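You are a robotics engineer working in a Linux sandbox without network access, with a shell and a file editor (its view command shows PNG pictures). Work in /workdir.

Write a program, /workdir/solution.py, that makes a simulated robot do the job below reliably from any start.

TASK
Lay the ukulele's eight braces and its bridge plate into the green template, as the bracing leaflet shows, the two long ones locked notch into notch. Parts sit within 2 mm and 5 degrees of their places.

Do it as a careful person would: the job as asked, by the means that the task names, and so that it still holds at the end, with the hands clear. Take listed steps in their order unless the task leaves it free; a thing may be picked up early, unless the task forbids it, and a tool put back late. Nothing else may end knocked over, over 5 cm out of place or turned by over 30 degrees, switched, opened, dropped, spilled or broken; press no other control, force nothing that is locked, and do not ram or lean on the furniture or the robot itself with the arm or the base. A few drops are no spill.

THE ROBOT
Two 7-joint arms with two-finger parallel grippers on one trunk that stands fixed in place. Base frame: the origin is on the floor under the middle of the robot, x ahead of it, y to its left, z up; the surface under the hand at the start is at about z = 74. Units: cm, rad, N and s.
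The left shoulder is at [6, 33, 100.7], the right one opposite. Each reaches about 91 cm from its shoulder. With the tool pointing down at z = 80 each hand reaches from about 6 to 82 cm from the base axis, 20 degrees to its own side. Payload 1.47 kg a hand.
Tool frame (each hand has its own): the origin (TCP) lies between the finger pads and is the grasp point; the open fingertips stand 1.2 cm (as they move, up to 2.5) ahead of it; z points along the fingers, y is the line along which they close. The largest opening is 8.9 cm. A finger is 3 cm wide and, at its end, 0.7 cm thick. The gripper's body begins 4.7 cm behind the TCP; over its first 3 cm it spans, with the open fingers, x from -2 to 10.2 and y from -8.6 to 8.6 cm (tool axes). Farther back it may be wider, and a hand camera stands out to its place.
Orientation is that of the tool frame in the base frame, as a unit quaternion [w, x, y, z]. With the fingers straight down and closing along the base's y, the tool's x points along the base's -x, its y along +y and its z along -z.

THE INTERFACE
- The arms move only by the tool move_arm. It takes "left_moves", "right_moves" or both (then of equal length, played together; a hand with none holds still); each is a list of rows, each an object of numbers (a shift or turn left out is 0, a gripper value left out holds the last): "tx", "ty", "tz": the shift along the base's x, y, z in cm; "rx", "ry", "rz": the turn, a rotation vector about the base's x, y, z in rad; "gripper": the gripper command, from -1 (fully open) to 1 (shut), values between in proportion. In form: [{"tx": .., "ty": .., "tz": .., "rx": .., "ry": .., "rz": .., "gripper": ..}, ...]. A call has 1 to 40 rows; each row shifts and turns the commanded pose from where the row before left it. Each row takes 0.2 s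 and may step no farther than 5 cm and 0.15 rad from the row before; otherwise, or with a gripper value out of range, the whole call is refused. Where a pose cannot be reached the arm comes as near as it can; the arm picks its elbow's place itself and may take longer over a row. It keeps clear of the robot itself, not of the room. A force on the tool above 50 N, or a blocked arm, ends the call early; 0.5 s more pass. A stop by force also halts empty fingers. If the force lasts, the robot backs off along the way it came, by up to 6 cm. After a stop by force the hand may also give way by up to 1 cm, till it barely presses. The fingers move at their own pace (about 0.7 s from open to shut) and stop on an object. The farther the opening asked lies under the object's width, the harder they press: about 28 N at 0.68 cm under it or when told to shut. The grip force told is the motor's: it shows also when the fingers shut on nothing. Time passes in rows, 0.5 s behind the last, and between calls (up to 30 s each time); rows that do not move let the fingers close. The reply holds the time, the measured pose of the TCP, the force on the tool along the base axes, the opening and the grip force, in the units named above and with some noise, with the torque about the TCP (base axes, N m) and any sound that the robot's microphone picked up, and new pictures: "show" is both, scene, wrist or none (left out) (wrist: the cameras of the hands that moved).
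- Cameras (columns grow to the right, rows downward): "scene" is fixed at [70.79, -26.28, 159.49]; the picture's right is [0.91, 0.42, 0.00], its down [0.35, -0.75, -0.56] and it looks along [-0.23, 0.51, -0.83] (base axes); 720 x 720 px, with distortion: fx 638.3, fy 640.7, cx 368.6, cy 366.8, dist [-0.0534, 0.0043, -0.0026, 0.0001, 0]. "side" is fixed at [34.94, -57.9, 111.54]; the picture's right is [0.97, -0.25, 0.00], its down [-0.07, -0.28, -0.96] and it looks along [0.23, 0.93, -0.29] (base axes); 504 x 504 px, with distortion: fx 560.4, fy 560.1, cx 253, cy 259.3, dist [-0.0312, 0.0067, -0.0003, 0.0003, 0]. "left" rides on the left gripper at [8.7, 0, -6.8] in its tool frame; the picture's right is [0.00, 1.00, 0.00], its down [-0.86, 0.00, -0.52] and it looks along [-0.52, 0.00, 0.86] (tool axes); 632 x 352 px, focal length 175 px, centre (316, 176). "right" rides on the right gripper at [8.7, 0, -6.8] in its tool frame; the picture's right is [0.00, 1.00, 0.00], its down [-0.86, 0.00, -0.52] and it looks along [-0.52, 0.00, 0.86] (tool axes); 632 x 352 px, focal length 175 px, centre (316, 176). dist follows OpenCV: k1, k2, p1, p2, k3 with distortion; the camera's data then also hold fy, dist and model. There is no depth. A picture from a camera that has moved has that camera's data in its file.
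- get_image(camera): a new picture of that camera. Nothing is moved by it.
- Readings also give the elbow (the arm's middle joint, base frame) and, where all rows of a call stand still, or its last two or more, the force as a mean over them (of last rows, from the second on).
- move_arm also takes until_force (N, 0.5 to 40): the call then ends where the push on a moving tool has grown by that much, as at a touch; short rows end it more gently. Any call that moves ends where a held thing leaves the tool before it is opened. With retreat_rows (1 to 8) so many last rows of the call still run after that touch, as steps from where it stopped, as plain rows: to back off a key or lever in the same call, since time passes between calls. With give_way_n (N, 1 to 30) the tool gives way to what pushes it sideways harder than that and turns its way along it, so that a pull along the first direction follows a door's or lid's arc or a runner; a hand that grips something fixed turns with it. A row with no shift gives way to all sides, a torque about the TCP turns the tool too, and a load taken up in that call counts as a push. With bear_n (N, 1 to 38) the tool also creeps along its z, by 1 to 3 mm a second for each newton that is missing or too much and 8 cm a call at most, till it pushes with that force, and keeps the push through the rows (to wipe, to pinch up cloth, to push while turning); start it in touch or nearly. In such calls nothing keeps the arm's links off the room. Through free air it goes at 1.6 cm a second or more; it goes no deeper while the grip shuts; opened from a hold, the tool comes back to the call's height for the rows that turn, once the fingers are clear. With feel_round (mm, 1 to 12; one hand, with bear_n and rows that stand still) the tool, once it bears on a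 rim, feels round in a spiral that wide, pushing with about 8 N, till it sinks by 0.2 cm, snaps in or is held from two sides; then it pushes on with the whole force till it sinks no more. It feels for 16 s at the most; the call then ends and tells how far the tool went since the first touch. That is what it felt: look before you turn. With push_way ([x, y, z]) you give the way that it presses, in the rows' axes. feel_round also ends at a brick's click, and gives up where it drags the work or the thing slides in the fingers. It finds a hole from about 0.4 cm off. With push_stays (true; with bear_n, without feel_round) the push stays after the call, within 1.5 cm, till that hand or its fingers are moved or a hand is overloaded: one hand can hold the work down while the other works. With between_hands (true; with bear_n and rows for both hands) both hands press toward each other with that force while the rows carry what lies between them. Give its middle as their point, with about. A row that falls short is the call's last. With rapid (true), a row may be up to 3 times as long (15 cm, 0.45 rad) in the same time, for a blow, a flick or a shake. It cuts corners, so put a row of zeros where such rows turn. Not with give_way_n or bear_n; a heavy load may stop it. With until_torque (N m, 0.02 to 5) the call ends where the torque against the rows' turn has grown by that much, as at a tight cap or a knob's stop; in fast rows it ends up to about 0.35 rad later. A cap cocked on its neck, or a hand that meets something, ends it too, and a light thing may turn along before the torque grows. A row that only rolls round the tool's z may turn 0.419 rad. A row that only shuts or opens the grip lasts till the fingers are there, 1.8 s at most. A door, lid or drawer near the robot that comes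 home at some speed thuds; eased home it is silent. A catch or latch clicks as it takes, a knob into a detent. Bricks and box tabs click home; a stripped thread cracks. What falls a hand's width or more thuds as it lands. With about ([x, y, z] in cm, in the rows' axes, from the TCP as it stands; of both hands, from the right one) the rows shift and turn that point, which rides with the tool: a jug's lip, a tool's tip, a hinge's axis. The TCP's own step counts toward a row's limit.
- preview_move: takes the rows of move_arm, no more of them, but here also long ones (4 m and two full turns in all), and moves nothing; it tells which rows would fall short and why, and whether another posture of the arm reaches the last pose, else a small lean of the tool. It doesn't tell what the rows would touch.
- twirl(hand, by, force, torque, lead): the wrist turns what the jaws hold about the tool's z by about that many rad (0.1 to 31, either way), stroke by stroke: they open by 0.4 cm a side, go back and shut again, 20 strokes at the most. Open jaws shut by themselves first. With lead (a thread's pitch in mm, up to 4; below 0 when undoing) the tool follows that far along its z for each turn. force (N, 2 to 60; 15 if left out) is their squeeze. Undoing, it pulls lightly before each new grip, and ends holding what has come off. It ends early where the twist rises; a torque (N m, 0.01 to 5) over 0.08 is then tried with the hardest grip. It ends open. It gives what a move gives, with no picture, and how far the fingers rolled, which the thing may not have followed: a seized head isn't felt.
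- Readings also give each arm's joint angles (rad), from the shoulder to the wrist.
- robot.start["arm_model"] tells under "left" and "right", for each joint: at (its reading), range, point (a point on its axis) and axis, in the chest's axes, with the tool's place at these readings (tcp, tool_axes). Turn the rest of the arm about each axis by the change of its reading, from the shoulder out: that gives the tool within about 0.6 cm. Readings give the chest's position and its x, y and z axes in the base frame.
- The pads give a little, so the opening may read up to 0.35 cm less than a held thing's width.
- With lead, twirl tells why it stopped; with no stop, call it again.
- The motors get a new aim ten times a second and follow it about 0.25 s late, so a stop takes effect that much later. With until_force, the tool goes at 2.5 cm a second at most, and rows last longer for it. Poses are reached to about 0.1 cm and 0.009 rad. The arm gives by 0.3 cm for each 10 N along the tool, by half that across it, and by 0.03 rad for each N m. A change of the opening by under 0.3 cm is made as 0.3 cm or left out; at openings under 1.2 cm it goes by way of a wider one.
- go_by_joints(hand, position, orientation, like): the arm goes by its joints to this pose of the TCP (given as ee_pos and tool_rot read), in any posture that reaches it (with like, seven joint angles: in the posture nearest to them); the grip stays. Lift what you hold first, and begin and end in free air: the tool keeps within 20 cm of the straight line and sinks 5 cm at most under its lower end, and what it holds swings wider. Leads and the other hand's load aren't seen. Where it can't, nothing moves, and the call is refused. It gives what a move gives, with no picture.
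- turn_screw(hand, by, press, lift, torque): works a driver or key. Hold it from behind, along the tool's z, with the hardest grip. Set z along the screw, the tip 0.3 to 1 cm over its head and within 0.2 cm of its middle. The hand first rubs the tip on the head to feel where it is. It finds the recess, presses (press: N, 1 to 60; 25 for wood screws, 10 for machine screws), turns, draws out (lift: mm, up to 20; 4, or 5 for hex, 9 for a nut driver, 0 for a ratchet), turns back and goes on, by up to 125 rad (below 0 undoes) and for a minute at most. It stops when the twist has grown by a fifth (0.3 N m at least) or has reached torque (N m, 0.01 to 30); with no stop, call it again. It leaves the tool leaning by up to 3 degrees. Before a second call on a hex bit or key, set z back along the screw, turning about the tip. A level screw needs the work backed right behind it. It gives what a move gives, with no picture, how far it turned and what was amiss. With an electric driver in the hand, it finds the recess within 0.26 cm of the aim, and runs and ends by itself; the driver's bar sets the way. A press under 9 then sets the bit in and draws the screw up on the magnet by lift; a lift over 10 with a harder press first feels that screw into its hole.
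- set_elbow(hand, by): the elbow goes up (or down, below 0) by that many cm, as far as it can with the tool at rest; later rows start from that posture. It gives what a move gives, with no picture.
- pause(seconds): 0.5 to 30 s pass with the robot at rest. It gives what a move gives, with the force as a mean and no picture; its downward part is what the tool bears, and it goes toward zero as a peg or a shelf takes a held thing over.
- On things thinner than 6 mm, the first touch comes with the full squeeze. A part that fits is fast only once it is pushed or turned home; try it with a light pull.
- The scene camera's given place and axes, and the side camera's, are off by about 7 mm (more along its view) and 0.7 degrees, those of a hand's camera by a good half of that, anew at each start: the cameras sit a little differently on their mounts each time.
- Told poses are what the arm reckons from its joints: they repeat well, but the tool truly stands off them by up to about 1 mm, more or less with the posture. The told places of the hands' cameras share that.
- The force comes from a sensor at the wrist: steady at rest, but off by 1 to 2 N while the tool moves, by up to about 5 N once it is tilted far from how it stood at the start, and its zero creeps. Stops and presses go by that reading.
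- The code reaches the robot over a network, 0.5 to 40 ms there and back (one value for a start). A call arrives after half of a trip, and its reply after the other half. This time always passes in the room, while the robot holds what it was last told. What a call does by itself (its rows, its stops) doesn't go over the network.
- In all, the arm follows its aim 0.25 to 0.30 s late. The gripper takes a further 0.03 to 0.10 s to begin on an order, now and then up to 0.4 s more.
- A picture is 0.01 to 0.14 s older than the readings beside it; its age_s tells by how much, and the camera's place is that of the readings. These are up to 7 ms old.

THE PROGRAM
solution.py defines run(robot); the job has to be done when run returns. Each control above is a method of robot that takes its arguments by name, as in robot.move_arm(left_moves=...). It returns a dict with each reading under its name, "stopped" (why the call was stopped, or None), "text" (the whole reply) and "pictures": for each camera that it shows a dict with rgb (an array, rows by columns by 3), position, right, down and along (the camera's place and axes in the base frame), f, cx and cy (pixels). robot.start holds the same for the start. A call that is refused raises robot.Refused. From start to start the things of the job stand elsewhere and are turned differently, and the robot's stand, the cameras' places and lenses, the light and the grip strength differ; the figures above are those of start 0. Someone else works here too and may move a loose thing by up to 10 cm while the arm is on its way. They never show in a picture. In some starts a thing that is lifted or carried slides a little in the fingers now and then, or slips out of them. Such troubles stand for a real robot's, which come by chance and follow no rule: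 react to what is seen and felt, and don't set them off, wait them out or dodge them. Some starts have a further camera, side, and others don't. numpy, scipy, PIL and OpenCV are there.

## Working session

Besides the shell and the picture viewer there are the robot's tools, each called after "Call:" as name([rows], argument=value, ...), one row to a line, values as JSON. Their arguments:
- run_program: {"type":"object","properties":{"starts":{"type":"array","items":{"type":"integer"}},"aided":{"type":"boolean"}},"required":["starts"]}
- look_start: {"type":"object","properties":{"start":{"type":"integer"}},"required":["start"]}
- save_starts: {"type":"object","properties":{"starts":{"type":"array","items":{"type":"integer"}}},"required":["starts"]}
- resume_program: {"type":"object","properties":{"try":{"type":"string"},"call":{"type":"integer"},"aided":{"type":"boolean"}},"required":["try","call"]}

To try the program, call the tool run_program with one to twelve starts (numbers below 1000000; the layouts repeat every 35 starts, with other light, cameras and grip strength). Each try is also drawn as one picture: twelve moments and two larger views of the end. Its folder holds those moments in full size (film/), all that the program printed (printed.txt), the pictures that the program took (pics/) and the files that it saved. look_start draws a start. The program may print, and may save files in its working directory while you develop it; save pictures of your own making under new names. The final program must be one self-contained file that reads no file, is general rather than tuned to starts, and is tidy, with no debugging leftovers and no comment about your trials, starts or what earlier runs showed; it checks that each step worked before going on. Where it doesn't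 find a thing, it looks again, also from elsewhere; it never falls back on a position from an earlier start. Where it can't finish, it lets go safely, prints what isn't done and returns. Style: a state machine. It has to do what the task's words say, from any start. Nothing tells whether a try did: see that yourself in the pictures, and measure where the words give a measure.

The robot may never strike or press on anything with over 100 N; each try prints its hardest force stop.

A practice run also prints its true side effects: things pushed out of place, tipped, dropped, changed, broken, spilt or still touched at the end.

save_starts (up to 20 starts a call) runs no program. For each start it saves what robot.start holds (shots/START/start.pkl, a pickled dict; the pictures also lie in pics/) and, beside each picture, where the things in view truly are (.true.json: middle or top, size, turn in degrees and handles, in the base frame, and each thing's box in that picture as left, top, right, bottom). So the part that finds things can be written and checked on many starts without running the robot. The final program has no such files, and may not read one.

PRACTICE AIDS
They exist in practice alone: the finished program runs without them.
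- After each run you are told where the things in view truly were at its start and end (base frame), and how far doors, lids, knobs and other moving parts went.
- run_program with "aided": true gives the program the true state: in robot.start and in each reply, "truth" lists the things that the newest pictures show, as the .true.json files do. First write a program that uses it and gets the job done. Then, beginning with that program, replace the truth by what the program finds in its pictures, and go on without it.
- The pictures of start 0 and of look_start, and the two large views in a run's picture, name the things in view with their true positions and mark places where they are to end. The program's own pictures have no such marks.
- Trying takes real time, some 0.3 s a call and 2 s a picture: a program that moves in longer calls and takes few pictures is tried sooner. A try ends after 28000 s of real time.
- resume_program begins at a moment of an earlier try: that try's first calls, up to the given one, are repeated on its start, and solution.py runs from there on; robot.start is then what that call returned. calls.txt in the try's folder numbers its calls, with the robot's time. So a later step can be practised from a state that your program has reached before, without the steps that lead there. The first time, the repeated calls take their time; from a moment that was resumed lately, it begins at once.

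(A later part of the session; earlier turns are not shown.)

```bash
cd /workdir; cat src/d_view.py src/e_parts.py
```

```text
# ---------------------------------------------------------------- pictures

def sample(image, pixels):
    pixels = np.asarray(pixels, np.float32)
    return cv2.remap(image, pixels[..., 0], pixels[..., 1], cv2.INTER_LINEAR, borderMode=cv2.BORDER_CONSTANT)


class View:
    """A picture of a hand's camera, with the pose that it was taken from."""

    def __init__(self, arm):
        picture = arm.reply["pictures"][arm.hand]
        self.arm = arm
        self.raw = np.asarray(picture["rgb"])
        self.f = picture["f"]
        self.centre = np.array([picture["cx"], picture["cy"]]) - 0.5
        u, _, vt = np.linalg.svd(np.stack([picture["right"], picture["down"], picture["along"]], 1))
        self.told = Frame(np.array(picture["position"], float), u @ vt)
        self.tool = arm.frame
        self.clear = self.past_fingers(arm.opening)

    @property
    def camera(self):
        return self.told.nudged(self.arm.camera_error)

    @property
    def rgb(self):
        gains = self.arm.white_balance
        return np.minimum(self.raw.astype(np.float32) * gains, 255 * gains.min())

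    def project(self, points, camera=None):
        q = (camera or self.camera).into(points)
        return self.f * q[..., :2] / np.maximum(q[..., 2:], 0.05) + self.centre

    def past_fingers(self, opening):
        """1 where the hand itself is not in the way."""
        clear = np.ones(self.raw.shape[:2], np.uint8)
        tip, half = tip_ahead(opening), opening / 2
        pieces = ([(1.6, half, tip), (1.6, half + 0.8, tip), (1.7, half, tip - 4.5), (1.7, half + 1.0, tip - 4.5)],
                  [(1.7, half, tip - 1.1), (1.7, half + 1.5, tip - 1.1), (2.1, half, tip - 4.5), (2.1, half + 2, tip - 4.2)],
                  [(2.1, half + 2.0, tip - 3.6), (2.1, half, tip - 3.6), (2.1, 0.5, -4.7), (2.1, 5.6 + 0.4 * half, -4.7)])
        for side in (-1, 1):
            for piece in pieces:
                points = np.array([(x * sign, y * side, z) for x, y, z in piece for sign in (-1, 1)])
                hull = cv2.convexHull(self.project(self.tool.out(points)).round().astype(np.int32))
                cv2.fillConvexPoly(clear, hull, 0)
        clear[305:] = 0
        clear[[0, -1]] = clear[:, [0, -1]] = 0
        return cv2.erode(clear, np.ones((5, 5), np.uint8)).astype(np.float32)

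    def covered(self, points):
        """1 where the convex body with these corners covers the picture."""
        q = self.camera.into(points)
        near, far = q[q[:, 2] < 1.0], q[q[:, 2] >= 1.0]
        cuts = [a + (far - a) * ((1.0 - a[2]) / (far[:, 2:] - a[2])) for a in near]
        mask = np.zeros(self.clear.shape, np.uint8)
        if len(far):
            pixels = self.project(self.camera.out(np.vstack([far, *cuts])))
            cv2.fillConvexPoly(mask, cv2.convexHull(pixels.round().astype(np.int32)), 1)
        return mask

    def without(self, parts):
        """The same view, less what these parts hide."""
        view = copy(self)
        for part in parts:
            view.clear = view.clear * (1 - cv2.dilate(self.covered(part.points()), np.ones((7, 7), np.uint8)))
        return view

    def sees(self, pixels):
        return sample(self.clear, pixels) > 0.99


class Plan:
    """A grid on a level plane, onto which views are laid."""

    def __init__(self, x0, x1, y0, y1, z, cell):
        self.corner, self.cell = np.array([x0, y0]), cell
        self.points = flat(np.stack(np.meshgrid(np.arange(x0, x1, cell), np.arange(y0, y1, cell)), -1), z)

    def place(self, pixels):
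        return self.corner + np.asarray(pixels) * self.cell

    def paint(self, views):
        """Colours from the nearest view that sees each cell, and where any does."""
        colours = np.zeros(self.points.shape, np.float32)
        nearest = np.full(self.points.shape[:2], np.inf)
        for view in views:
            pixels = view.project(self.points)
            way = self.points - view.camera.origin
            cost = np.linalg.norm(way, axis=-1) + np.linalg.norm(way[..., :2], axis=-1)
            better = view.sees(pixels) & (cost < nearest)
            colours[better] = sample(view.rgb, pixels)[better]
            nearest[better] = cost[better]
        return colours, np.isfinite(nearest)


def hues(rgb):
    """Red over green and green over blue, as logarithms: both 0 on the grey table."""
    r, g, b = np.moveaxis(np.log(rgb + 6.0), -1, 0)
    return r - g, g - b


def edge_steps(image, pixels, normals, reach):
    """Where along each normal the image falls most steeply, and by how much."""
    t = np.arange(-reach - 1, reach + 1.01, 0.25)
    along = normals[:, ::-1] * [-1, 1]
    lines = pixels[:, None] + t[None, :, None] * normals[:, None]
    profile = sum(sample(image, lines + s * along[:, None]) for s in (-0.7, 0, 0.7)) / 3
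    fall, t = profile[:, :-4] - profile[:, 4:], t[2:-2]
    best = np.argmax(fall[:, 2:-2], 1) + 2
    steepest = fall[np.arange(len(pixels)), best]
    weight = np.clip(fall - 0.4 * steepest[:, None], 0, None) * (np.abs(t - t[best][:, None]) <= 1.5)
    return (weight * t).sum(1) / (weight.sum(1) + 1e-9), steepest


def picture_normals(view, points, normals, tangents):
    """Pixels of edge points, the edges' normals in the picture, and pixels per cm along these."""
    pixels = view.project(points)
    along = view.project(points + 0.01 * tangents) - pixels
    across = (view.project(points + 0.01 * normals) - pixels) / 0.01
    n = along[:, ::-1] * [1, -1] / (np.linalg.norm(along, axis=1)[:, None] + 1e-12)
    scale = np.sum(n * across, 1)
    return pixels, n * np.where(scale < 0, -1, 1)[:, None], np.abs(scale)


def solve(residuals, x, spread, tolerance, rounds=3):
    """Robust least squares, with each unknown held near 0 by its spread."""
    for _ in range(rounds):
        r = residuals(x)
        jacobian = np.stack([(residuals(x + 1e-5 * e) - r) / 1e-5 for e in np.eye(len(x))], 1)
        weight = 1 / (tolerance ** 2 + r ** 2)
        x = x - np.linalg.solve(jacobian.T @ (jacobian * weight[:, None]) + np.diag(spread ** -2.0),
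                                jacobian.T @ (weight * r) + x / spread ** 2)
    return x


# ---------------------------------------------------------------- finding the template

def find_template(view, z, yaws=rad(np.arange(-180, 180, 2.0))):
    """Rough pose of the template, by the pattern of its slots; None if it is not in the view."""
    plan = Plan(20, 100, -30, 70, z, 0.25)
    colours, seen = plan.paint([view])
    green = (np.clip(-hues(colours)[0], -0.4, 0.7) * seen).astype(np.float32)
    best = (0.15, None)
    for yaw in yaws:
        slots = np.zeros((145, 145), np.uint8)
        for slot in SLOTS:
            corners = slot.corners() @ about_z(yaw)[:2, :2].T / plan.cell + 72
            cv2.fillConvexPoly(slots, (corners * 16).round().astype(np.int32), 1, shift=4)
        around = cv2.dilate(slots, np.ones((5, 5), np.uint8)) - slots
        pattern = (around / around.sum() - slots / slots.sum()).astype(np.float32)
        _, score, _, where = cv2.minMaxLoc(cv2.matchTemplate(green, pattern, cv2.TM_CCORR))
        if score > best[0]:
            best = (score, Frame.level(plan.place(np.add(where, 72)), z, yaw))
    return best[1]


def slot_edges(view, template, slots, reach):
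    """The edges of the slots' pale floors in a view: template points, pixels found, normals."""
    points, normals, spans = [], [], []
    for slot in slots:
        corners = slot.corners()
        p, n = rim(corners, 0.2, 0.15)
        alone = np.all([outside(other.corners(), p) > 0.45 for other in SLOTS if other is not slot], 0)
        points.append(p[alone])
        normals.append(n[alone])
        spans.append(np.ptp(corners @ n[alone].T, axis=0))
    p, n, span = flat(np.vstack(points)), flat(np.vstack(normals)), np.concatenate(spans)
    way = p - template.into(view.camera.origin)
    slope = np.sum(way * n, 1) / -way[:, 2]
    p[slope > 0, 2] = -0.33                      # on a far side the floor ends at the wall's foot
    pixels, m, scale = picture_normals(view, template.out(p), n @ template.axes.T, np.cross(UP, n) @ template.axes.T)
    offset, step = edge_steps(view.rgb[..., 0], pixels, m, reach)
    found = view.sees(pixels[None])[0] & (step > 8) & ((span - 0.33 * np.abs(slope)) * scale > 2.5)
    found &= np.linalg.norm(way[:, :2], axis=1) < -1.6 * way[:, 2]
    return p[found], (pixels + offset[:, None] * m)[found], m[found]


def fit_template(view, template, slots, spread, reaches):
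    """The template as it appears in one view, and the edge points that agree with it."""
    x = np.zeros(7)
    for reach in reaches:
        p, q, m = slot_edges(view, template.nudged(x[:6]), slots, reach)

        def residuals(x):
            return np.sum((view.project(template.nudged(x[:6]).out(p)) - q) * m, 1) + x[6]

        x = solve(residuals, x, np.r_[spread, 0.3], reach / 4)
    good = np.abs(residuals(x)) < 0.7
    return template.nudged(x[:6]), (p[good], q[good], m[good])


def calibrate(views, template, spread):
    """Fits one camera's mounting and the template's pose to the views; None if they disagree."""
    arm, edges = views[0].arm, []
    for view in views:
        rough = find_template(view, template.origin[2], template.yaw + rad(np.arange(-4, 4.1)))
        if rough is not None:
            found = fit_template(view, rough, SLOTS, [0.3, 0.3, 0.5, 0.02, 0.02, 0.02], (3, 3, 2, 2, 1.5))[1]
            if len(found[0]) > 150:
                edges.append((view, *found))
    if 2 * len(edges) < len(views):
        return None

    def residuals(x):
        frame = template.nudged(x[6:12])
        return np.concatenate([np.sum((view.project(frame.out(p), view.told.nudged(x[:6])) - q) * m, 1)
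                               for view, p, q, m in edges]) + x[12]

    x = np.zeros(13)
    for tolerance in (5.0, 1.0):
        x = solve(residuals, x, np.r_[[0.5] * 3, [0.012] * 3, spread, 0.3], tolerance)
    if np.median(np.abs(residuals(x))) > 0.7:
        return None
    arm.camera_error = x[:6]
    return template.nudged(x[6:12])


# ---------------------------------------------------------------- finding the parts

@lru_cache(None)
def edges_of(kind):
    """Points on a part's edges: places, tangents, and the normals of the two faces that meet there."""
    if kind.short_side or kind is REST:
        shape, depths, axes = kind.corners(), (0.0, kind.height), np.eye(3)
    else:
        s = kind.length / 2 - kind.scallop * np.linspace(0, 1, 4)
        s = np.r_[s, -s[::-1]]
        shape = np.vstack([[[s[-1], 0], [s[0], 0]], np.stack([s, kind.standing.top(s)], 1)])
        depths, axes = (-kind.width / 2, kind.width / 2), np.eye(3)[[0, 2, 1]]
        if kind.inverted:
            shape = [0.0, kind.height] - shape
        elif kind.toppled:
            shape, depths, axes = shape - [0.0, kind.width / 2], (0.0, kind.height), np.eye(3)
    p, n = rim(shape, 0.22, 0.1)
    pieces = [(flat(p, depth), np.cross(UP, flat(n)), flat(n), np.tile(UP * side, (len(p), 1)))
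              for depth, side in zip(depths, (-1, 1))]
    sides = flat(np.roll(shape, -1, axis=0) - shape)
    normals = np.cross(sides, UP) / np.linalg.norm(sides, axis=1)[:, None]
    for share in np.linspace(0.25, 0.75, 6):
        pieces.append((flat(shape, depths[0] + share * (depths[1] - depths[0])), np.tile(UP, (len(shape), 1)),
                       normals, np.roll(normals, 1, axis=0)))
    return tuple(np.vstack(column) @ axes for column in zip(*pieces))


@dataclass(eq=False)
class Part:
    """A thing as seen. Its frame has the origin in the middle of the underside and x along it."""
    kind: Kind
    frame: Frame
    score: float = 0.0         # the share of its outline that the picture bears out
    ends: tuple = (None, None)  # the same for each end, where in view
    notch_known: bool = False
    stray: bool = False        # fallen where it may not lie flat on the table
    glimpsed: bool = False     # seen in passing at a new place, where it may not be standing

    def certainty(self, ends_needed):
        ends = sorted((end for end in self.ends if end is not None), reverse=True)
        ends += [0.0] * (ends_needed - len(ends))
        return self.score * (0.5 + 0.5 * min(ends, default=1.0))

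    @property
    def middle(self):
        return self.frame.out(UP * self.kind.height / 2)

    def points(self):
        return self.frame.out(edges_of(self.kind)[0])

    def highest_foot(self):
        return self.frame.out(flat(self.kind.corners()))[:, 2].max()

    def distance(self, points):
        """How far points are from the part; below 0 within it."""
        x, y, z = np.moveaxis(self.frame.into(points), -1, 0)
        if self.kind is REST:
            beside = np.maximum(np.abs(np.abs(x) - 2.0) - 0.7, np.abs(y) - REST.width / 2)
        else:
            beside = outside(self.kind.corners(), np.stack([x, y], -1))
        return np.maximum(beside, np.maximum(z - self.kind.top(x), -z))

    def half_turned(self):
        return replace(self, frame=self.frame.half_turned())


def tint(view, kind):
    """High on the part, 0 on the table and below 0 on the template, in light and in shade."""
    r, g, b = np.moveaxis(view.rgb, -1, 0)
    return (1.5 * (r - 1.6 * g + 0.6 * b) if kind is PLATE else r - b) / (r + b + 25)


def outline(view, part, top_face):
    """The part's outline in a view, or that of its top face: its own points, their pixels and outward normals."""
    p, tangents, n1, n2 = edges_of(part.kind)
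    way = part.frame.into(view.camera.origin) - p
    way /= np.linalg.norm(way, axis=1)[:, None]
    facing1, facing2 = np.sum(way * n1, 1) > 0, np.sum(way * n2, 1) > 0
    keep = outer = facing1 != facing2
    away = n1 + n2
    if top_face:
        up1, up2 = n1 @ part.frame.axes[2] > 0.6, n2 @ part.frame.axes[2] > 0.6
        keep = (up1 != up2) & np.where(up1, facing1, facing2)
        away = np.where(outer[:, None], away, np.where(up1[:, None], n2, n1))
    keep = keep & (np.abs(np.sum(way * tangents, 1)) < 0.93) & (np.sum(n1 * n2, 1) < 0.7)
    turned = part.frame.axes.T
    pixels, m, _ = picture_normals(view, part.frame.out(p[keep]), away[keep] @ turned, tangents[keep] @ turned)
    return p[keep], pixels, m


def fit_outline(views, masks, part, spread, reaches, by_colour):
    """Moves a part's model onto its coloured outline, or onto the rim of its bright top face or dark body."""
    colours, dark = [tint(view, part.kind) for view in views], part.kind is PLATE
    bleed = 0.7 if by_colour else 0.0            # pixels by which colour runs over an edge
    x = np.zeros(7)
    for reach in reaches:
        guess, edges = replace(part, frame=part.frame.nudged(x[:6])), []
        for view, colour, mask in zip(views, colours, masks):
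            p, pixels, m = outline(view, guess, not (by_colour or dark))
            if not len(p):
                continue
            image = colour if by_colour else -view.rgb[..., 1] if dark else view.rgb[..., 0]
            offset, step = edge_steps(image, pixels + bleed * m, m, reach)
            found = pixels + (offset[:, None] + bleed) * m
            within, beyond = (sample(image, (found + d * m)[None])[0] for d in (-1.5, 2.0))
            if by_colour:
                plain = (step > 0.02) & (within > 0.06) & (beyond < 0.6 * within)
            else:
                plain = within - beyond > 0.15 * np.maximum(np.abs(within), np.abs(beyond))
                inward = np.array([1.5, 2.5, 3.5] if dark else [1.5])[:, None, None]
                plain &= sample(colour, found - inward * m).mean(0) > 0.02
            seen = view.sees(pixels[None])[0] & (sample(mask, (pixels + 1.5 * m)[None])[0] > 0.99)
            edges.append((view, p[seen], found[seen], m[seen], plain[seen]))
        if sum(len(edge[1]) for edge in edges) < 10:
            return replace(part, score=0.0)
        plain = np.concatenate([edge[4] for edge in edges])

        def residuals(x):
            frame = part.frame.nudged(x[:6])
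            return plain * (bleed + x[6] + np.concatenate([np.sum((view.project(frame.out(p)) - q) * m, 1)
                                                           for view, p, q, m, _ in edges]))

        x = solve(residuals, x, np.r_[spread, 0.15], reach / 3)
    along = np.concatenate([edge[1][:, 0] for edge in edges]) / (part.kind.length / 2)
    tip = 0.7 if part.kind is PLATE else 0.995
    agrees = plain & (np.abs(residuals(x)) < np.where(np.abs(along) > tip, 2.0, 1.1))
    ends = [float(agrees[where].mean()) if where.sum() > 1 else None for where in (along > tip, along < -tip)]
    score = agrees.mean() * min(1.0, 1.8 - abs(x[6]))
    return replace(part, frame=part.frame.nudged(x[:6]), score=float(score), ends=tuple(ends))


def fit_part(views, part, spread, reaches, masks=None):
    """The better of the fits by brightness and by colour. spread is in the part's own axes."""
    masks = masks or [view.clear for view in views]
    fit = fit_outline(views, masks, part, spread, reaches, False)
    if fit.certainty(0) > 0.8:
        return fit
    return max(fit, fit_outline(views, masks, part, spread, reaches, True), key=lambda one: one.certainty(0))


ON_A_LEVEL = np.array([0.5, 0.5, 1e-4, 1e-5, 1e-5, 0.1])
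ANY_WAY = np.array([0.5, 0.5, 0.6, 0.1, 0.12, 0.1])


def rosewood(red, yellow):
    return (red > 0.15) & (yellow < 0.72 * red)


def blobs(view, mask, z):
    """Wood-coloured patches within the mask: (reddish, middle, yaw, length) of each."""
    x, y, height = view.camera.origin - z * UP
    plan = Plan(x - 1.4 * height, x + 1.4 * height, y - 1.4 * height, y + 1.4 * height, z, 0.125)
    pixels = view.project(plan.points)
    seen = sample(mask, pixels) > 0.99
    colours = cv2.GaussianBlur(sample(view.rgb, pixels), (0, 0), 1.0)
    red, yellow = hues(colours)
    bright = cv2.morphologyEx(np.log(colours[..., 0] + 6), cv2.MORPH_TOPHAT, np.ones((17, 17), np.uint8))
    plate = seen & rosewood(red, yellow)
    plate = cv2.morphologyEx(plate.astype(np.uint8), cv2.MORPH_OPEN, np.ones((4, 4), np.uint8))
    wood = ((yellow > 0.18) & (red + yellow > 0.3)) | ((bright > 0.25) & (yellow > 0.06))
    wood &= seen & (yellow < 0.9) & (cv2.dilate(plate, np.ones((19, 19), np.uint8)) == 0)
    tops = cv2.morphologyEx((wood & (bright > 0.25)).astype(np.uint8), cv2.MORPH_CLOSE, np.ones((3, 3), np.uint8))
    for reddish, patches in ((True, plate), (False, wood.astype(np.uint8)), (False, tops)):
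        for contour in cv2.findContours(patches, cv2.RETR_EXTERNAL, cv2.CHAIN_APPROX_NONE)[0]:
            middle, size, angle = cv2.minAreaRect(contour)
            yaw = rad(angle) + (np.pi / 2 if size[1] > size[0] else 0)
            if cv2.contourArea(contour) * plan.cell ** 2 > 0.8:
                yield reddish, plan.place(middle), yaw, max(size) * plan.cell


def notch_side(view, part, notch):
    """Evidence, in a view from the side, for a notch toward the part's -x (above 0) or +x (below 0)."""
    line, image = np.array([0.0, 0.0, part.kind.height]), np.log(view.rgb[..., 0] + 6)
    if notch == "under":
        side = np.sign(part.frame.into(view.camera.origin)[1])
        line, image = np.array([0.0, side * part.kind.width / 2, 0.4]), 5 * tint(view, part.kind)
    along = np.arange(-1.2, 1.21, 0.1)
    pixels = view.project(part.frame.out(line + np.add.outer([NOTCH_AT, -NOTCH_AT], along)[..., None] * [1, 0, 0]))
    if not view.sees(pixels).all():
        return 0.0
    values = sample(image, pixels)
    beside = np.minimum(values[:, along < -0.65].mean(1), values[:, along > 0.65].mean(1))
    dips = beside - np.sort(values[:, np.abs(along) < 0.45])[:, :4].mean(1)
    return float(max(dips[0], 0) - max(dips[1], 0))


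def overlap(a, b):
    """Whether two parts, seen from above, claim the same ground."""
    def spine(part):
        return part.frame.out(np.linspace(-0.45, 0.45, 40)[:, None] * [part.kind.length, 0, 0])
    gap = min(outside(one.kind.corners(), one.frame.into(spine(other))).min() for one, other in ((a, b), (b, a)))
    return gap < 0.1 or np.linalg.norm((a.middle - b.middle)[:2]) < 1.1


def rest_under(view, plate):
    """Whether the pale bars of the rest stick out from under the plate."""
    bars = np.array([(x, y, 0.0) for x in np.linspace(-3.2, 3.2, 33) for y in (-1.65, 1.65)])
    yellow = hues(sample(view.rgb, view.project(plate.frame.out(bars))[None])[0])[1]
    return (yellow > 0.17).mean() > 0.15


def ways_round(kind):
    """The yaws at which a part's outline differs."""
    return (0.0, np.pi) if kind.short_side or (kind.toppled and not kind.inverted) else (0.0,)


def find_parts(views, room, kinds):
    """The parts that lie flat on the table, as far as the views show them."""
    found = []
    for view in views:
        mask, here = room.table_mask(view), []
        for reddish, middle, yaw, length in blobs(view, mask, room.table + 0.6):
            if any(part.certainty(2) > 0.85 and part.distance(at(middle, room.table + 0.2)) < 1.0 for part in here):
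                continue
            for kind in kinds:
                if reddish != (kind is PLATE) or not -1.0 - 1.5 * reddish < length - kind.length < 1.6:
                    continue
                for z, way in product((0.0, REST.height)[:1 + reddish], ways_round(kind)):
                    guess = Part(kind, Frame.level(middle, room.table + z, yaw + way))
                    part = fit_part([view], guess, ON_A_LEVEL, (5, 3, 2), [mask])
                    if not reddish or rest_under(view, part) == (z > 0):
                        here.append(part)
        found += [(part.certainty(2) - 0.01 * np.linalg.norm((part.middle - view.camera.origin)[:2]), part)
                  for part in here if part.certainty(2) > (0.5 if part.kind is PLATE else 0.72)]
    parts = []
    for _, part in sorted(found, key=lambda entry: -entry[0]):
        if not any(overlap(part, other) for other in parts):
            parts.append(part)
    return parts


def true_posture(views, room, part):
    """The part in the posture that the views, taken one by one, bear out best; None if they bear out none."""
    rivals = []
    for posture in postures(part.kind.standing):
        for way in ways_round(posture):
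            guess = Part(posture, part.frame.nudged([0, 0, 0, 0, 0, way]))
            fits = [fit_part([view], guess, ON_A_LEVEL, (5, 3, 2), [room.table_mask(view)]) for view in views]
            rivals.append((np.mean([fit.certainty(1) for fit in fits]), max(fits, key=lambda fit: fit.certainty(2))))
    print("POSTURES", *["%.2f" % r[0] for r in rivals], end=" ")  # dev
    score, best = max(rivals, key=lambda rival: rival[0])
    return best if score > 0.45 else None


def without_marks(view, template):
    """The same view, less the pale slots and the pale band round the template."""
    marks = np.zeros(view.clear.shape, np.uint8)
    for slot in SLOTS:
        marks |= view.covered(template.out(np.vstack([flat(slot.corners(), z) for z in (0.0, -SLOT_DEPTH)])))
    radii = np.r_[TEMPLATE_EDGE, TEMPLATE_EDGE[-2::-1]]
    edge = radii[:, None] * unit(rad(np.arange(90, 451, 10))).T
    for a, b in zip(edge, edge[1:]):
        out = (b - a)[::-1] * [1, -1] / np.linalg.norm(b - a)
        marks |= view.covered(template.out(flat(np.array([a - 0.1 * out, b - 0.1 * out, a + 0.7 * out, b + 0.7 * out]), -0.3)))
    view = copy(view)
    view.clear = view.clear * (1 - cv2.dilate(marks, np.ones((4, 4), np.uint8)))
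    return view


def unexplained(view, room, kind, things, keep_marks=False):
    """The same view, less all that is known to be there and could be taken for such a part."""
    view = view.without([thing for thing in things if thing.kind is not PLATE])
    view.clear = room.table_mask(view, and_board=True)
    return view if keep_marks or kind is PLATE else without_marks(view, room.template)


def likely_places(views, kind, place, reach, heights):
    """Scores and level frames on a part's top at which the views agree on a strip of its colour."""
    x, y, cell = *place[:2], 0.15
    size, found = int(kind.length / cell / 2) + 12, []
    for z in heights:
        plan, votes = Plan(x - reach, x + reach, y - reach, y + reach, z, cell), 0.0
        for view in views:
            pixels = view.project(plan.points)
            colours = cv2.GaussianBlur(sample(view.rgb, pixels), (0, 0), 0.7)
            red, yellow = hues(colours)
            bright = cv2.morphologyEx(np.log(colours[..., 1] + 6), cv2.MORPH_TOPHAT, np.ones((23, 23), np.uint8))
            fits = rosewood(red, yellow) if kind is PLATE else (bright > 0.18) & (yellow > 0.12)
            votes = votes + view.sees(pixels) * (fits - 0.3)
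        votes = np.pad(votes / len(views), size).astype(np.float32)
        for yaw in np.arange(0, np.pi, 0.5 / kind.length):
            pattern = np.zeros((2 * size + 1, 2 * size + 1), np.float32)
            for length, value in ((kind.length + 3, -0.5), (kind.length, 1.0)):
                corners = replace(kind, length=length, short_side=0.0).corners() @ about_z(yaw)[:2, :2].T / cell + size
                cv2.fillConvexPoly(pattern, (corners * 16).round().astype(np.int32), value, shift=4)
            _, score, _, where = cv2.minMaxLoc(cv2.matchTemplate(votes, pattern / np.float32((pattern > 0).sum()), cv2.TM_CCORR))
            found.append((score, Frame.level(plan.place(where), z, yaw)))
    best = []
    for score, frame in sorted(found, key=lambda entry: -entry[0]):
        if score > 0.1 and all(np.linalg.norm(frame.origin - other.origin) > 0.5
                               or abs(wrap(frame.yaw - other.yaw, np.pi)) > 0.3 for _, other in best):
            best.append((score, frame))
    return best[:4]


def stray_fits(views, room, kind, place, heights):
    """Free fits of a part, in all its postures, to the likely places; less those that would lie within the board."""
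    enough = 0.65 if kind is FINGER else 0.45
    for _, top in likely_places(views, kind, place, 9.0 + kind.length / 2, heights):
        for posture in postures(kind):
            for way in ways_round(posture):
                guess = Part(posture, top.nudged([0, 0, -posture.height, 0, 0, way]))
                fit = fit_part(views, guess, ANY_WAY, (8, 5, 3, 2, 2))
                points = fit.points()
                if fit.certainty(1) > enough and np.percentile(room.floor_under(points) - points[:, 2], 75) < 0.35:
                    yield fit


def find_stray(views, room, kind, place, things):
    """A part near that place, also where it lies at a slant, on the board or on other parts; None if unseen."""
    masked = [unexplained(view, room, kind, things) for view in views]
    fits = list(stray_fits(masked, room, kind, place, room.table + np.arange(0.6, 4.5, 0.6)))
    if not any(fit.certainty(1) > 0.75 for fit in fits):         # it may lie along a slot or the band
        unmasked = [unexplained(view, room, kind, things, keep_marks=True) for view in views]
        fits += stray_fits(unmasked, room, kind, place, room.template.origin[2] + np.array([0.15, 0.5, 0.85, 1.2]))
    best = max(fits, key=lambda part: part.certainty(1), default=None)
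    if best and best.highest_foot() < room.table + 0.5:
        level = true_posture(views, room, replace(best, frame=Frame.level(best.frame.origin, room.table, best.frame.yaw)))
        if level and level.score > best.score - 0.1:
            return level
    return best and replace(best, stray=True)


def level_or_propped(views, room, part, things):
    """The part as it was seen or, if the views together show it propped up on something, as they show it."""
    masked = [unexplained(view, room, part.kind, things) for view in views]
    fit = fit_part(masked, part, ANY_WAY, (8, 5, 3, 2, 2))
    print("PROP %.2f %.2f" % (fit.highest_foot() - part.highest_foot(), fit.certainty(1)), end=" ")  # dev
    propped = len(views) > 1 and fit.certainty(1) > 0.5 and fit.highest_foot() > part.highest_foot() + 0.5
    return replace(fit, stray=True) if propped else part


def lies_so(views, part, things):
    """Whether the views bear out a part's place among the things, and that it is the right way up."""
    masks = [view.without([thing for thing in things if thing is not part]).clear for view in views]
    fit, overturned = (fit_part(views, Part(kind, part.frame), np.array([0.3, 0.3, rise, 0.01, 0.01, 0.03]), (4, 2, 2), masks)
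                       for kind, rise in ((part.kind, 0.1), (postures(part.kind)[-1], 0.01)))
    off = part.frame.relative(fit.frame)
    print("INSPECT", part.kind.name[:5], round(fit.score, 2), off.origin.round(2), round(np.degrees(off.yaw), 1), round(overturned.score, 2))  # dev
    enough = 0.45 if part.kind is PLATE else max(0.72, overturned.score - 0.08)
    return fit.score > enough and np.abs(off.origin[:2]).max() < 0.3
```

```bash
cd /workdir; cat src/f_room.py src/g_plan.py
```

```text
# ---------------------------------------------------------------- the room

LEAFLET = (12.4, 21.0, 26.5)   # how far its top leans back, half its width, its height


def find_leaflet(views, template, z):
    """The middle of the leaflet's foot, by the contrast along its white border; None if unseen."""
    back, half, height = LEAFLET
    rise = np.array([back, 0.0, height]) / np.hypot(back, height)
    border = [(np.array([0.0, y, 0.0]), rise, np.array([-1.0, 0, 0])) for y in np.linspace(1 - half, half - 1, 8)]
    for side, s in product((np.array([0.0, -1, 0]), np.array([0.0, 1, 0])), np.linspace(0.7, 12.0, 8)):
        border.append((s * rise + half * side, -side, side))
    whites = [np.log(view.rgb.min(-1) + 6) for view in views]
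    colourful = [np.log(view.rgb.max(-1) + 6) - white for view, white in zip(views, whites)]

    def search(feet, yaws, gap):
        marks = np.vstack([[p + gap * inward, p + gap * outward, p + 1.2 * outward] for p, inward, outward in border])
        places, best = feet.points.reshape(-1, 1, 3), (0.05, None)
        for yaw in yaws:
            total = weight = 0.0
            for view, white, colour in zip(views, whites, colourful):
                pixels = view.project(places + marks @ about_z(yaw).T)
                shape = (len(places), len(border), 3)
                seen = view.sees(pixels).reshape(shape).all(-1)
                grey = sample(colour, pixels).reshape(shape).max(-1) < 0.2
                values = sample(white, pixels).reshape(shape)
                total = total + np.clip(values[..., 0] - values[..., 1:].max(-1), -0.3, 0.3) * seen * grey
                weight = weight + seen
            foot, right, left = (total / np.maximum(weight, 1)).reshape(-1, 3, 8).mean(2).T
            score = (foot + right + left + np.minimum(right, left)) / 4
            if score.max() > best[0]:
                best = (score.max(), Frame(places[score.argmax(), 0], about_z(yaw)))
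        return best[1]

    x, y, _ = template.origin
    rough = search(Plan(x + 12, x + 22, y - 20, y + 15, z, 0.4), rad(np.arange(-4, 4.1, 2)), 0.5)
    if rough is None:
        return None
    x, y, _ = rough.origin
    return search(Plan(x - 1, x + 1, y - 1, y + 1, z, 0.1), rough.yaw + rad(np.arange(-2, 2.1, 0.5)), 0.2) or rough


def find_wall(view, template, z):
    """The y at which the grey table ends at the wall; None if the view does not show it."""
    x, y, _ = template.origin
    plan = Plan(x - 25, x + 25, y + 20, y + 50, z, 0.25)
    colours, seen = plan.paint([view])
    rows = np.flatnonzero(seen.mean(1) > 0.7)
    warm = np.array([np.percentile(sum(hues(colours[row][seen[row]])), 20) for row in rows])
    steps = [np.median(warm[i:i + 12]) + warm[i] - np.median(warm[i - 12:i]) - warm[i - 1]
             for i in range(12, len(warm) - 5)]
    if not steps or max(steps) < 0.1:
        return None
    return float(plan.place([0, rows[12 + int(np.argmax(steps))]])[1])


@dataclass
class Room:
    """The fixed things round the job."""
    template: Frame
    wall: float                # y of the table's edge at the wall on the left
    leaflet: Frame
    shunned: tuple = ()        # grasps that did not work
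    sunk: float = 0.0          # how far fingertips that feel their way may be planned below the board's top

    @property
    def table(self):
        return self.template.origin[2] - TEMPLATE_OVER_TABLE

    def table_mask(self, view, and_board=False):
        """1 where a view shows the table, and not the hand, the leaflet, the walls or the board."""
        u0, u1, v0, v1, radius = BOARD
        ring = np.array([unit(a) for a in rad(np.arange(0, 360, 15) + 0.01)])
        ring = ring * (radius + 0.1) + np.where(ring > 0, [u1 - radius, v1 - radius], [u0 + radius, v0 + radius])
        board = np.vstack([flat(ring, z - TEMPLATE_OVER_TABLE) for z in (0.0, BOARD_OVER_TABLE)])
        back, half, height = LEAFLET
        leaflet = np.array([(x, y, z) for x, z in ((-0.3, 0), (back, height + 0.5), (back + 8, 0))
                            for y in (-half - 0.4, half + 0.4)])
        table = np.array([(x, y, self.table) for x in (22.0, 96.0) for y in (self.wall - 90, self.wall - 0.2)])
        hidden = view.covered(self.leaflet.out(leaflet))
        if not and_board:
            hidden |= view.covered(self.template.out(board))
        return view.clear * view.covered(table) * (1 - hidden)

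    def floor_under(self, points):
        """The least height at which anything can lie at these places."""
        u, v, _ = self.template.into(points).T
        edge = np.interp(np.abs(np.arctan2(u, v)), rad(np.arange(0, 181, 10)), TEMPLATE_EDGE)
        on_board = outside_board(self.template, points) < -0.3
        return self.table + np.where(np.hypot(u, v) < edge - 0.3, TEMPLATE_OVER_TABLE - SLOT_DEPTH, BOARD_OVER_TABLE * on_board)

    def clearance(self, points, things):
        """The least distance of the points from the board, the wall, the leaflet and the things."""
        beside, over = outside_board(self.template, points), points[..., 2] - self.table + self.sunk
        x, y, z = np.moveaxis(self.leaflet.into(points), -1, 0)
        back, half, height = LEAFLET
        face = (z * back - x * height) / np.hypot(back, height)
        gaps = [np.maximum(beside, over - BOARD_OVER_TABLE),
                np.maximum(beside + 0.6, over - TEMPLATE_OVER_TABLE),
                self.wall + 0.35 - points[..., 1],
                np.maximum(np.maximum(face, np.abs(y) - half), z - height) - 0.4]
        return float(min(gap.min() for gap in gaps + [thing.distance(points) for thing in things]))



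# ---------------------------------------------------------------- choosing grasps

LOOK_FROM = 4.5                # how far back along its fingers the hand looks before it grasps
RELEASE_GAP = 0.35
CARRY_OVER_TEMPLATE = 2.8
HANDS_APART = 3.8              # along a brace that goes from hand to hand
HUB = {"left": (-10.0, 0.0, 0.0), "right": (-12.0, -28.0, 0.0)}      # open air, in the template frame


def block(xs, ys, zs):
    return np.array(list(product(xs, ys, zs)), float)


def finger_points(opening):
    """The fingertips, in the tool frame."""
    tip, half = tip_ahead(opening), opening / 2
    return block(np.linspace(-1.5, 1.5, 7), (-half - 0.7, -half, half, half + 0.7), (tip, tip - 0.6))


@lru_cache(None)
def hand_points(opening):
    """The surface of the hand with its camera, in the tool frame."""
    tip, half = tip_ahead(opening), opening / 2
    across, widest = np.linspace(-1.5, 1.5, 5), 5.1 + 0.8 * half
    pieces = [finger_points(opening)]
    for y, z in ((half + 1.3, tip - 1.2), (half + 1.3, tip - 2.4), (half + 1.7, tip - 3.8),
                 ((half + 1.7 + widest) / 2, tip - 5.0), (widest, tip - 6.2), (widest, tip - 7.5)):
        pieces.append(block(across, (-y, y), (z,)))
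    pieces.append(block((-2.2, 2.2), (-5.3, 0, 5.3), (-4.7, -8.0)))
    pieces.append(block((-5.7,), (-2.5, 2.5), (-7.5, -13.0)))
    pieces.append(block((7.0, 10.6), (-2.3, 2.3), (-5.0, -9.0)))
    pieces += [flat(np.array([5.6 * unit(a) for a in rad(np.arange(0, 360, 30))]), z) for z in (-13.0, -19.0, -26.0)]
    return np.vstack(pieces)


@dataclass
class Grasp:
    hand: str
    p: np.ndarray
    yaw: float
    tilt: tuple
    opening: float
    by_ends: bool = False
    direct: bool = False       # whether the part can go from it straight into its slot, or into the other hand
    drag: np.ndarray = None    # for shut fingers on the part's top: how far they draw it along

    @property
    def frame(self):
        return Frame(self.p, attitude(self.yaw, self.tilt))

    @property
    def pose(self):
        return self.p, self.yaw, self.tilt

    def lookout(self, room, part):
        """A pose short of the grasp, with the camera as nearly over the part's end as there is room for."""
        ahead = self.frame.axes[:, 0] * [1, 1, 0]
        ahead /= np.linalg.norm(ahead)
        p = self.backed_off(LOOK_FROM)
        short = (self.frame.axes @ CAMERA_ON_TOOL + p) @ ahead + 0.5 - (part.points() @ ahead).max()
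        for share in (1.0, 0.6, 0.3):
            there = replace(self, p=p - share * max(short, 0.0) * ahead)
            if in_reach(self.hand, *there.pose) and there.clearance(room, []) > min(1.0, self.clearance(room, [])):
                return there
        return replace(self, p=p)

    def backed_off(self, by):
        return self.p - by * self.frame.axes[:, 2]

    def reachable(self):
        return all(in_reach(self.hand, self.backed_off(by), self.yaw, self.tilt) for by in (0.0, LOOK_FROM))

    def clearance(self, room, things):
        for other in room.shunned:
            if other.hand == self.hand and np.linalg.norm(other.p - self.p) < 1.6 and abs(wrap(other.yaw - self.yaw)) < 0.8:
                return -9.0
        return room.clearance(self.frame.out(hand_points(round(self.opening, 1))), things)

    def carried(self, source, target):
        """The same hold on a part that has gone from one level frame to another."""
        return replace(self, p=target.out(source.into(self.p)), yaw=self.yaw + target.yaw - source.yaw)


def plumb_grasp(part, hand, flip, along, gap, aside=0.0, higher=0.0):
    """Straight down across the part, with a gap on either side."""
    opening = part.kind.width + 2 * gap
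    p = part.frame.out(np.array([along, aside, part.kind.grip_height + higher])) + tip_ahead(opening) * UP
    return Grasp(hand, p, part.frame.yaw + flip * np.pi, (0.0, 0.0), opening)


def leaning_grasp(part, hand, yaw, tilt, along, gap, lowest, bite):
    """The fingers round the part at a lean, their lowest corner that high over its underside.

    None where either side of the part comes less than the bite between them."""
    axes, points, opening = attitude(yaw, tilt), part.points(), part.kind.width + 2 * gap
    floor = part.frame.out(np.array([along, 0.0, 0.0]))[2]
    shares = np.linspace(0, 1, 6)[:, None, None]
    points = (points + shares * (part.frame.out(edges_of(part.kind)[0] * [1, 1, 0]) - points)).reshape(-1, 3)
    corner = np.array([-np.clip(4 * axes[2, 0], -1.2, 1.2), 0.0, tip_ahead(opening)])
    p = part.frame.out(np.array([along, 0.0, 0.3])) - axes @ corner
    for _ in range(3):
        p[2] = floor + lowest - (finger_points(opening) @ axes[2]).min()
        q = (points - p) @ axes
        q = q[(np.abs(q[:, 0]) < 1.6) & (q[:, 2] < tip_ahead(opening) + 0.1)]
        if len(q) < 4:
            return None
        opening = max(np.ptp(q[:, 1]), part.kind.width) + 2 * gap
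        p = p + axes[:, 1] * (q[:, 1].max() + q[:, 1].min()) / 2
    p[2] = floor + lowest - (finger_points(opening) @ axes[2]).min()
    q = (points - p) @ axes
    deep = q[(np.abs(q[:, 0]) < 1.4) & (q[:, 2] < tip_ahead(opening) - min(bite, part.kind.height / 2))]
    sides = part.frame.into(deep @ axes.T + p)[:, 1]
    if len(deep) < 4 or np.ptp(sides) < 0.9 * part.kind.width:
        return None
    return Grasp(hand, p, yaw, tilt, float(opening))


def places_along(kind):
    """Where along a part it may be held, the best first."""
    limit = 0.3 if kind is PLATE or kind.standing is FINGER else kind.length / 2 - kind.scallop + 0.3 + (kind is NECK)
    places = [s for s in np.arange(-7.0, 7.1, 0.5) if abs(s) <= limit]
    return sorted((s for s in places if not (kind.notch and abs(s - NOTCH_AT) < 1.0)), key=abs)


def seat_of(room, slot):
    return room.template.then(Frame.level((slot.u, slot.v), -SLOT_DEPTH, slot.angle))


def seating(room, part, grasp, slot, laid):
    """The level frame in which the left hand, holding the part so, can lay it into the slot."""
    seat, best = seat_of(room, slot), None
    for frame in [seat] + [seat.half_turned()] * (not part.kind.handed):
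        there = grasp.carried(part.frame, frame)
        points = there.frame.out(hand_points(round(part.kind.width + 2 * RELEASE_GAP, 1)))
        twist = abs(wrap(there.yaw - heading("left", there.p) - WRIST_MIDDLE))
        if there.reachable() and all(other.distance(points).min() > 0.3 for other in laid):
            best = min(best or (np.inf, None), (twist, frame), key=lambda entry: entry[0])


def direct_grasp(room, part, slot, things, laid):
    """A plumb grasp by the left hand that also suits the slot; for a toppled brace, one that suits the other hand."""
    if part.kind.toppled:
        along = 1.35 if part.kind.toppled is FINGER else HANDS_APART / 2
        grasps = [plumb_grasp(part, hand, flip, side * along, 0.6) for hand, flip in (("right", 1), ("left", 0))
                  for side in (1, -1)]
        return next((replace(grasp, direct=True) for grasp in grasps
                     if grasp.reachable() and grasp.clearance(room, things) > 0.35), None)
    spare = max(0.0, part.kind.height - part.kind.grip_height - 0.55)
    options = []
    for (gap, need, cost), along, flip in product(((0.6, 0.35, 0), (0.4, 0.25, 3), (0.27, 0.14, 6)),
                                                  places_along(part.kind), (0, 1)):
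        for aside, higher in ((0, 0), (0, spare), (0.1, spare), (-0.1, spare)):
            options.append((cost + abs(along) + 3 * higher + 10 * abs(aside), gap, need, along, flip, aside, higher))
    for _, gap, need, along, flip, aside, higher in sorted(options):
        grasp = plumb_grasp(part, "left", flip, along, gap, aside, higher)
        if grasp.reachable() and grasp.clearance(room, things) > need and seating(room, part, grasp, slot, laid):
            return replace(grasp, direct=True)
    return None


def end_grasp(room, part, things):
    """A short brace taken by its two ends, for which the fingers need room on one side of it only."""
    if part.kind.standing is not FINGER:
        return None
    options = []
    for pitch, turned, reach, gap in product(range(-48, 49, 8), range(-18, 19, 6), np.arange(0.3, 2.8, 0.3), (0.6, 0.35)):
        skew = FINGER.length / 2 * np.sin(rad(abs(turned)))
        if 0.25 + skew < reach < 2.8 - skew and (reach + skew) * np.tan(rad(abs(pitch))) < 0.29:
            cost = abs(pitch) + abs(turned) + 10 * abs(reach - 1.5) - 40 * gap
            options.append((cost, rad(pitch), rad(turned), reach, gap))
    for (_, pitch, turned, reach, gap), hand, flip in product(sorted(options), ("right", "left"), (1, -1)):
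        yaw, opening = part.frame.yaw + flip * np.pi / 2 + turned, FINGER.length + 2 * gap
        axes, side = attitude(yaw, (0.0, pitch)), -1.0 if pitch > 0 else 1.0
        corner = part.frame.origin + side * reach * attitude(yaw)[:, 0]          # the fingertips' lowest
        p = corner - axes @ [side * 1.5, 0.0, tip_ahead(opening)]
        grasp = Grasp(hand, p, yaw, (0.0, pitch), opening, by_ends=True)
        if grasp.reachable() and grasp.clearance(room, things) > 0.25:
            return grasp
    return None


def any_grasp(room, part, things, tight=False):
    """The least leaning grasp, by either hand, that will do to move the part somewhere better."""
    gap, need, bite, limit = (0.28, 0.12, 0.3, 99) if tight else (0.5, 0.3, 0.45, 30)
    leans = [(np.abs(lean) @ [1.0, 0.4, 0.7], *lean)
             for lean in product(range(-30, 31, 5), range(-48, 49, 8), range(-30, 31, 10))]
    lows = (0.0,) if part.kind is PLATE else (0.15, 0.3, 0.45)
    for _, roll, pitch, turned in sorted(lean for lean in leans if lean[0] <= limit):
        for hand, flip in product(("right", "left"), (0, 1)):
            yaw, tilt = part.frame.yaw + flip * np.pi + rad(turned), (rad(roll), rad(pitch))
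            axes = attitude(yaw, tilt)
            for along in (along for along in places_along(part.kind) if along % 1 == 0):
                rough = Grasp(hand, part.frame.out(np.array([along, 0.0, 0.8])) - 2.5 * axes[:, 2], yaw, tilt, 1.2)
                if not in_reach(hand, rough.p, yaw, tilt, 1.5) or rough.clearance(room, []) < need - 0.9:
                    continue
                for lowest in lows:
                    grasp = leaning_grasp(part, hand, yaw, tilt, along, gap, lowest, bite)
                    if grasp and grasp.reachable() and grasp.clearance(room, things) > need:
                        return grasp
    return None


def stray_grasp(room, part, things):
    """The plumb grasp with the most room for the fingers, of a part that lies on the board or on other things."""
    room, kind, options = replace(room, sunk=1.2), part.kind, []
    limit = max(kind.length / 2 - 1.5, 1.5)
    gaps = (1.2, 0.7, 0.4) if kind is PLATE else (0.7, 0.4)
    for gap, along, depth, hand, flip in product(gaps, np.linspace(-limit, limit, 9), (0.9, 0.5), SHOULDER, (0, 1)):
        higher = max(kind.top(max(abs(along) - 1.0, 0.0)) - depth, 0.0) - kind.grip_height
        grasp = plumb_grasp(part, hand, flip, along, gap, higher=higher)
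        if grasp.reachable() and grasp.clearance(room, []) > 0.1:
            twist = abs(wrap(grasp.yaw - heading(hand, grasp.p) - WRIST_MIDDLE))
            cost = 0.4 * abs(along) / limit - 0.5 * depth - gap + 0.02 * twist + 0.1 * (hand == "right")
            clearance = grasp.clearance(room, things)
            options.append((cost - 2 * min(clearance, 0.4) + 2 * (clearance < 0), grasp))
    return min(options, key=lambda option: option[0], default=(0.0, None))[1]


def touches(room, part, things):
    """Ways to press the shut fingers on the part's top, the steadiest first, and how far off its middle they bear."""
    kind, options = part.kind, []
    leans = {(roll * size, pitch * size) for roll, pitch in product((-1, 0, 1), repeat=2) for size in (10, 20, 30, 40)}
    end = max(kind.length / 2 - kind.scallop - 0.5 * (kind is not NECK), 0.0) // 0.5 * 0.5
    top = part.points()[edges_of(kind)[0][:, 2] > kind.height - 0.15]
    asides = np.arange(-0.3, 0.31, 0.3) if kind.width < 1 else np.arange(-0.9, 0.91, 0.3)
    for (roll, pitch), turned, along, aside in product(sorted(leans), range(0, 360, 30), {0.0, -end, end}, asides):
        yaw, tilt = part.frame.yaw + rad(turned), (rad(roll), rad(pitch))
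        axes = attitude(yaw, tilt)
        face = part.frame.out(np.array([along, aside, kind.height]))
        tips = finger_points(0.0) @ axes.T + face - tip_ahead(0.0) * axes[:, 2]
        lowest = part.frame.into(tips[tips[:, 2] < tips[:, 2].min() + 0.01].mean(0))
        q = (top - face) @ axes
        under = q[(np.abs(q[:, 0]) < 1.5) & (np.abs(q[:, 1]) < 0.7)]
        on_edge = abs(lowest[1]) < kind.width / 2 and kind.top(lowest[0]) == kind.height
        if not len(under) and not on_edge:
            continue
        rise = kind.height - lowest[2] if on_edge else under[:, 2].min() / axes[2, 2]
        bears = lowest if on_edge else part.frame.into(face + axes @ under[under[:, 2] < under[:, 2].min() + 0.02].mean(0))
        if lowest[2] + rise < 0.3:
            continue
        p = face + rise * UP - tip_ahead(0.0) * axes[:, 2]
        slope = np.degrees(np.arcsin(abs(axes[:, 2] @ part.frame.axes[:, 1])))
        risk = max(0.45 - kind.width / 2 + abs(lowest[1]), 0.0) * (slope > 5) if on_edge else 0.05 * max(slope - 20, 0)
        hands = [touch for touch in (Grasp(hand, p, yaw, tilt, 0.0) for hand in ("left", "right")) if touch.reachable()]
        clearance = hands[0].clearance(room, things) if hands else 0.0
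        cost = abs(roll) + abs(pitch) + 0.3 * abs(wrap(turned, 180)) + 20 * abs(aside) + 8 * abs(along) + 150 * risk
        options += [(cost - 80 * min(clearance, 0.6), touch, bears[1]) for touch in hands if clearance > 0.15]
    return [option[1:] for option in sorted(options, key=lambda option: option[0])]


def elbow_room(room, part, things):
    """How clear of all else the best of a few grasps of the part is, less something for a lean or a long reach."""
    best = -np.inf
    places = [along for along in places_along(part.kind) if along % 2 == 0]
    for (roll, pitch), flip, along in product(((0, 0), (15, 0), (-15, 0), (0, 30), (0, -30)), (0, 1), places):
        most = 0.9 - 0.02 * abs(roll) - 0.01 * abs(pitch)
        if most <= best:
            break
        yaw, tilt = part.frame.yaw + flip * np.pi, (rad(roll), rad(pitch))
        p = part.frame.out(np.array([along, 0.0, 0.5 + 0.025 * abs(pitch)])) - 2.5 * attitude(yaw, tilt)[:, 2]
        clearance = min(Grasp("left", p, yaw, tilt, part.kind.width + 1.0).clearance(room, things), most)
        if clearance > best:
            best = max(best, clearance - 1.0 * (not any(in_reach(hand, p, yaw, tilt) for hand in SHOULDER)))
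    return best


def rolls_over(kind, aside, angle):
    """Whether a part topples that is pressed so far off its middle and drawn at that angle to its length."""
    return abs(aside + 0.55 * kind.height * np.sin(angle)) > kind.width / 2 + 0.01


def any_drag(room, part, things):
    """A touch on the part's top that draws it along the table to where there is more room to grasp it."""
    points = part.points()
    gap = min(room.clearance(points, things), 0.4) - 0.05
    now, shifts = elbow_room(room, part, things), []
    for angle in rad(np.arange(0, 360, 10)):
        if rolls_over(part.kind, 0.0, angle):
            continue
        for distance in range(1, 15):
            shift = flat(distance * unit(part.frame.yaw + angle))
            if room.clearance(points + shift, things) < gap:
                break
            if distance > 4 and distance % 2:
                continue
            gain = elbow_room(room, Part(part.kind, Frame(part.frame.origin + shift, part.frame.axes)), things) - now
            if gain > 0.2:
                shifts.append((0.04 * distance - gain - (now + gain > 0.35), angle, tuple(shift)))
    options = touches(room, part, things)[:150] if shifts else []
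    for (_, angle, shift), (touch, aside) in product(sorted(shifts)[:40], options):
        way = (replace(touch, p=touch.p + share * np.array(shift)) for share in (1.0, 0.75, 0.5, 0.25))
        if not rolls_over(part.kind, aside, angle) and all(
                step.reachable() and step.clearance(room, things) > 0.15 for step in way):
            return replace(touch, drag=np.array(shift))
    return None


def meeting(room, lying, hand, along):
    """Where a toppled brace is held out to the other hand: its frame, and that hand's grasp and hold on it."""
    right, kind = hand == "right", lying.toppled
    lean, height, foot = np.pi / 4, 3.5, (-kind.height / 2, kind.width / 2)
    if lying.inverted:
        lean, height, foot = np.pi / 2, 12.0, (0.0, kind.height)
    x, _, z = room.template.origin
    offered = Frame(np.array([x - 19.0, 0.0, z + height]), about_z(0.0 if right else np.pi) @ turn([lean, 0.0, 0.0]))
    standing = offered.nudged([0.0, *foot, -2 * lean, 0.0, 0.0])
    opening = kind.width + 1.2
    tool = Frame(np.array([along - np.sign(along) * HANDS_APART, 0.0, 0.15 + tip_ahead(kind.width)]), attitude(np.pi * right))
    return offered, Grasp("left" if right else "right", *pose_of(standing.then(tool)), opening), Part(kind, tool.inverse())


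def clear_route(room, arm, goal):
    """Poses by which the hand and its load get to the goal pose, clear of the room on the way."""
    points = hand_points(round(arm.opening, 1))
    if arm.held:
        points = np.vstack([points, arm.held.points()[::5]])
    start = arm.pose
    goal = (goal[0], wound(arm.hand, goal[0], goal[1]), np.array(goal[2], float))
    lowest = min((points @ attitude(*pose[1:])[2]).min() for pose in (start, goal))
    least_height = room.template.origin[2] + CARRY_OVER_TEMPLATE + (not arm.held) - lowest
    height = max(goal[0][2], least_height)
    lift = height if in_reach(arm.hand, at(start[0], height), *start[1:]) else least_height
    start = (at(start[0], max(start[0][2], lift)), *start[1:])
    end = (at(goal[0], height), *goal[1:])
    hub = at(room.template.out(np.array(HUB[arm.hand])), height)
    routes = [[end], [(start[0], *end[1:]), end], [(end[0], *start[1:]), end],
              [(hub, *start[1:]), (hub, *end[1:]), end]]

    def clearance(route):
        least = np.inf
        for a, b in zip([start] + route, route):
            for t in np.linspace(0, 1, 2 + int(np.linalg.norm(b[0] - a[0]) / 2 + abs(b[1] - a[1]) / 0.1)):
                p, yaw, tilt = between(a, b, t)
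                least = min(least, room.clearance(p + points @ attitude(yaw, tilt).T, []),
                            9 if in_reach(arm.hand, p, yaw, tilt, 0.7) else -0.2)
        return least

    enough = min(1.5, clearance([start]), room.clearance(end[0] + points @ attitude(*end[1:]).T, [])) - 0.1
    return [start] + max(routes, key=lambda route: min(clearance(route), enough)) + [goal]


def parking_place(room, arm, slot, things, laid):
    """Where on the open table the hand can put its part down, best for a direct grasp."""
    kind, now = arm.held.kind, arm.frame.then(arm.held.frame)
    spots = [room.template.out(np.array([u, v, -TEMPLATE_OVER_TABLE]))
             for u in np.arange(-29.0, -3.0, 3.0) for v in np.arange(-35.0, 22.0, 3.0)]
    options = [(np.linalg.norm(spot - now.origin) + 6 * abs(angle), tuple(spot), angle)
               for spot in spots for angle in rad(np.arange(-180, 180, 30))
               if np.linalg.norm((spot - now.origin)[:2]) > 2.0]
    free = None
    for _, spot, angle in sorted(options):
        there = Part(kind, Frame.level(spot, room.table, now.yaw + angle))
        grasp = Grasp(arm.hand, *pose_of(there.frame.then(arm.held.frame.inverse())), arm.opening + 1.5)
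        if grasp.reachable() and room.clearance(there.points(), things) > 2.5 and grasp.clearance(room, things) > 1.5:
            free = free or there
            if in_reach("left", there.middle + 3 * UP, np.pi, slack=-3.0) and direct_grasp(room, there, slot, things, laid):
                return there
    return free
```

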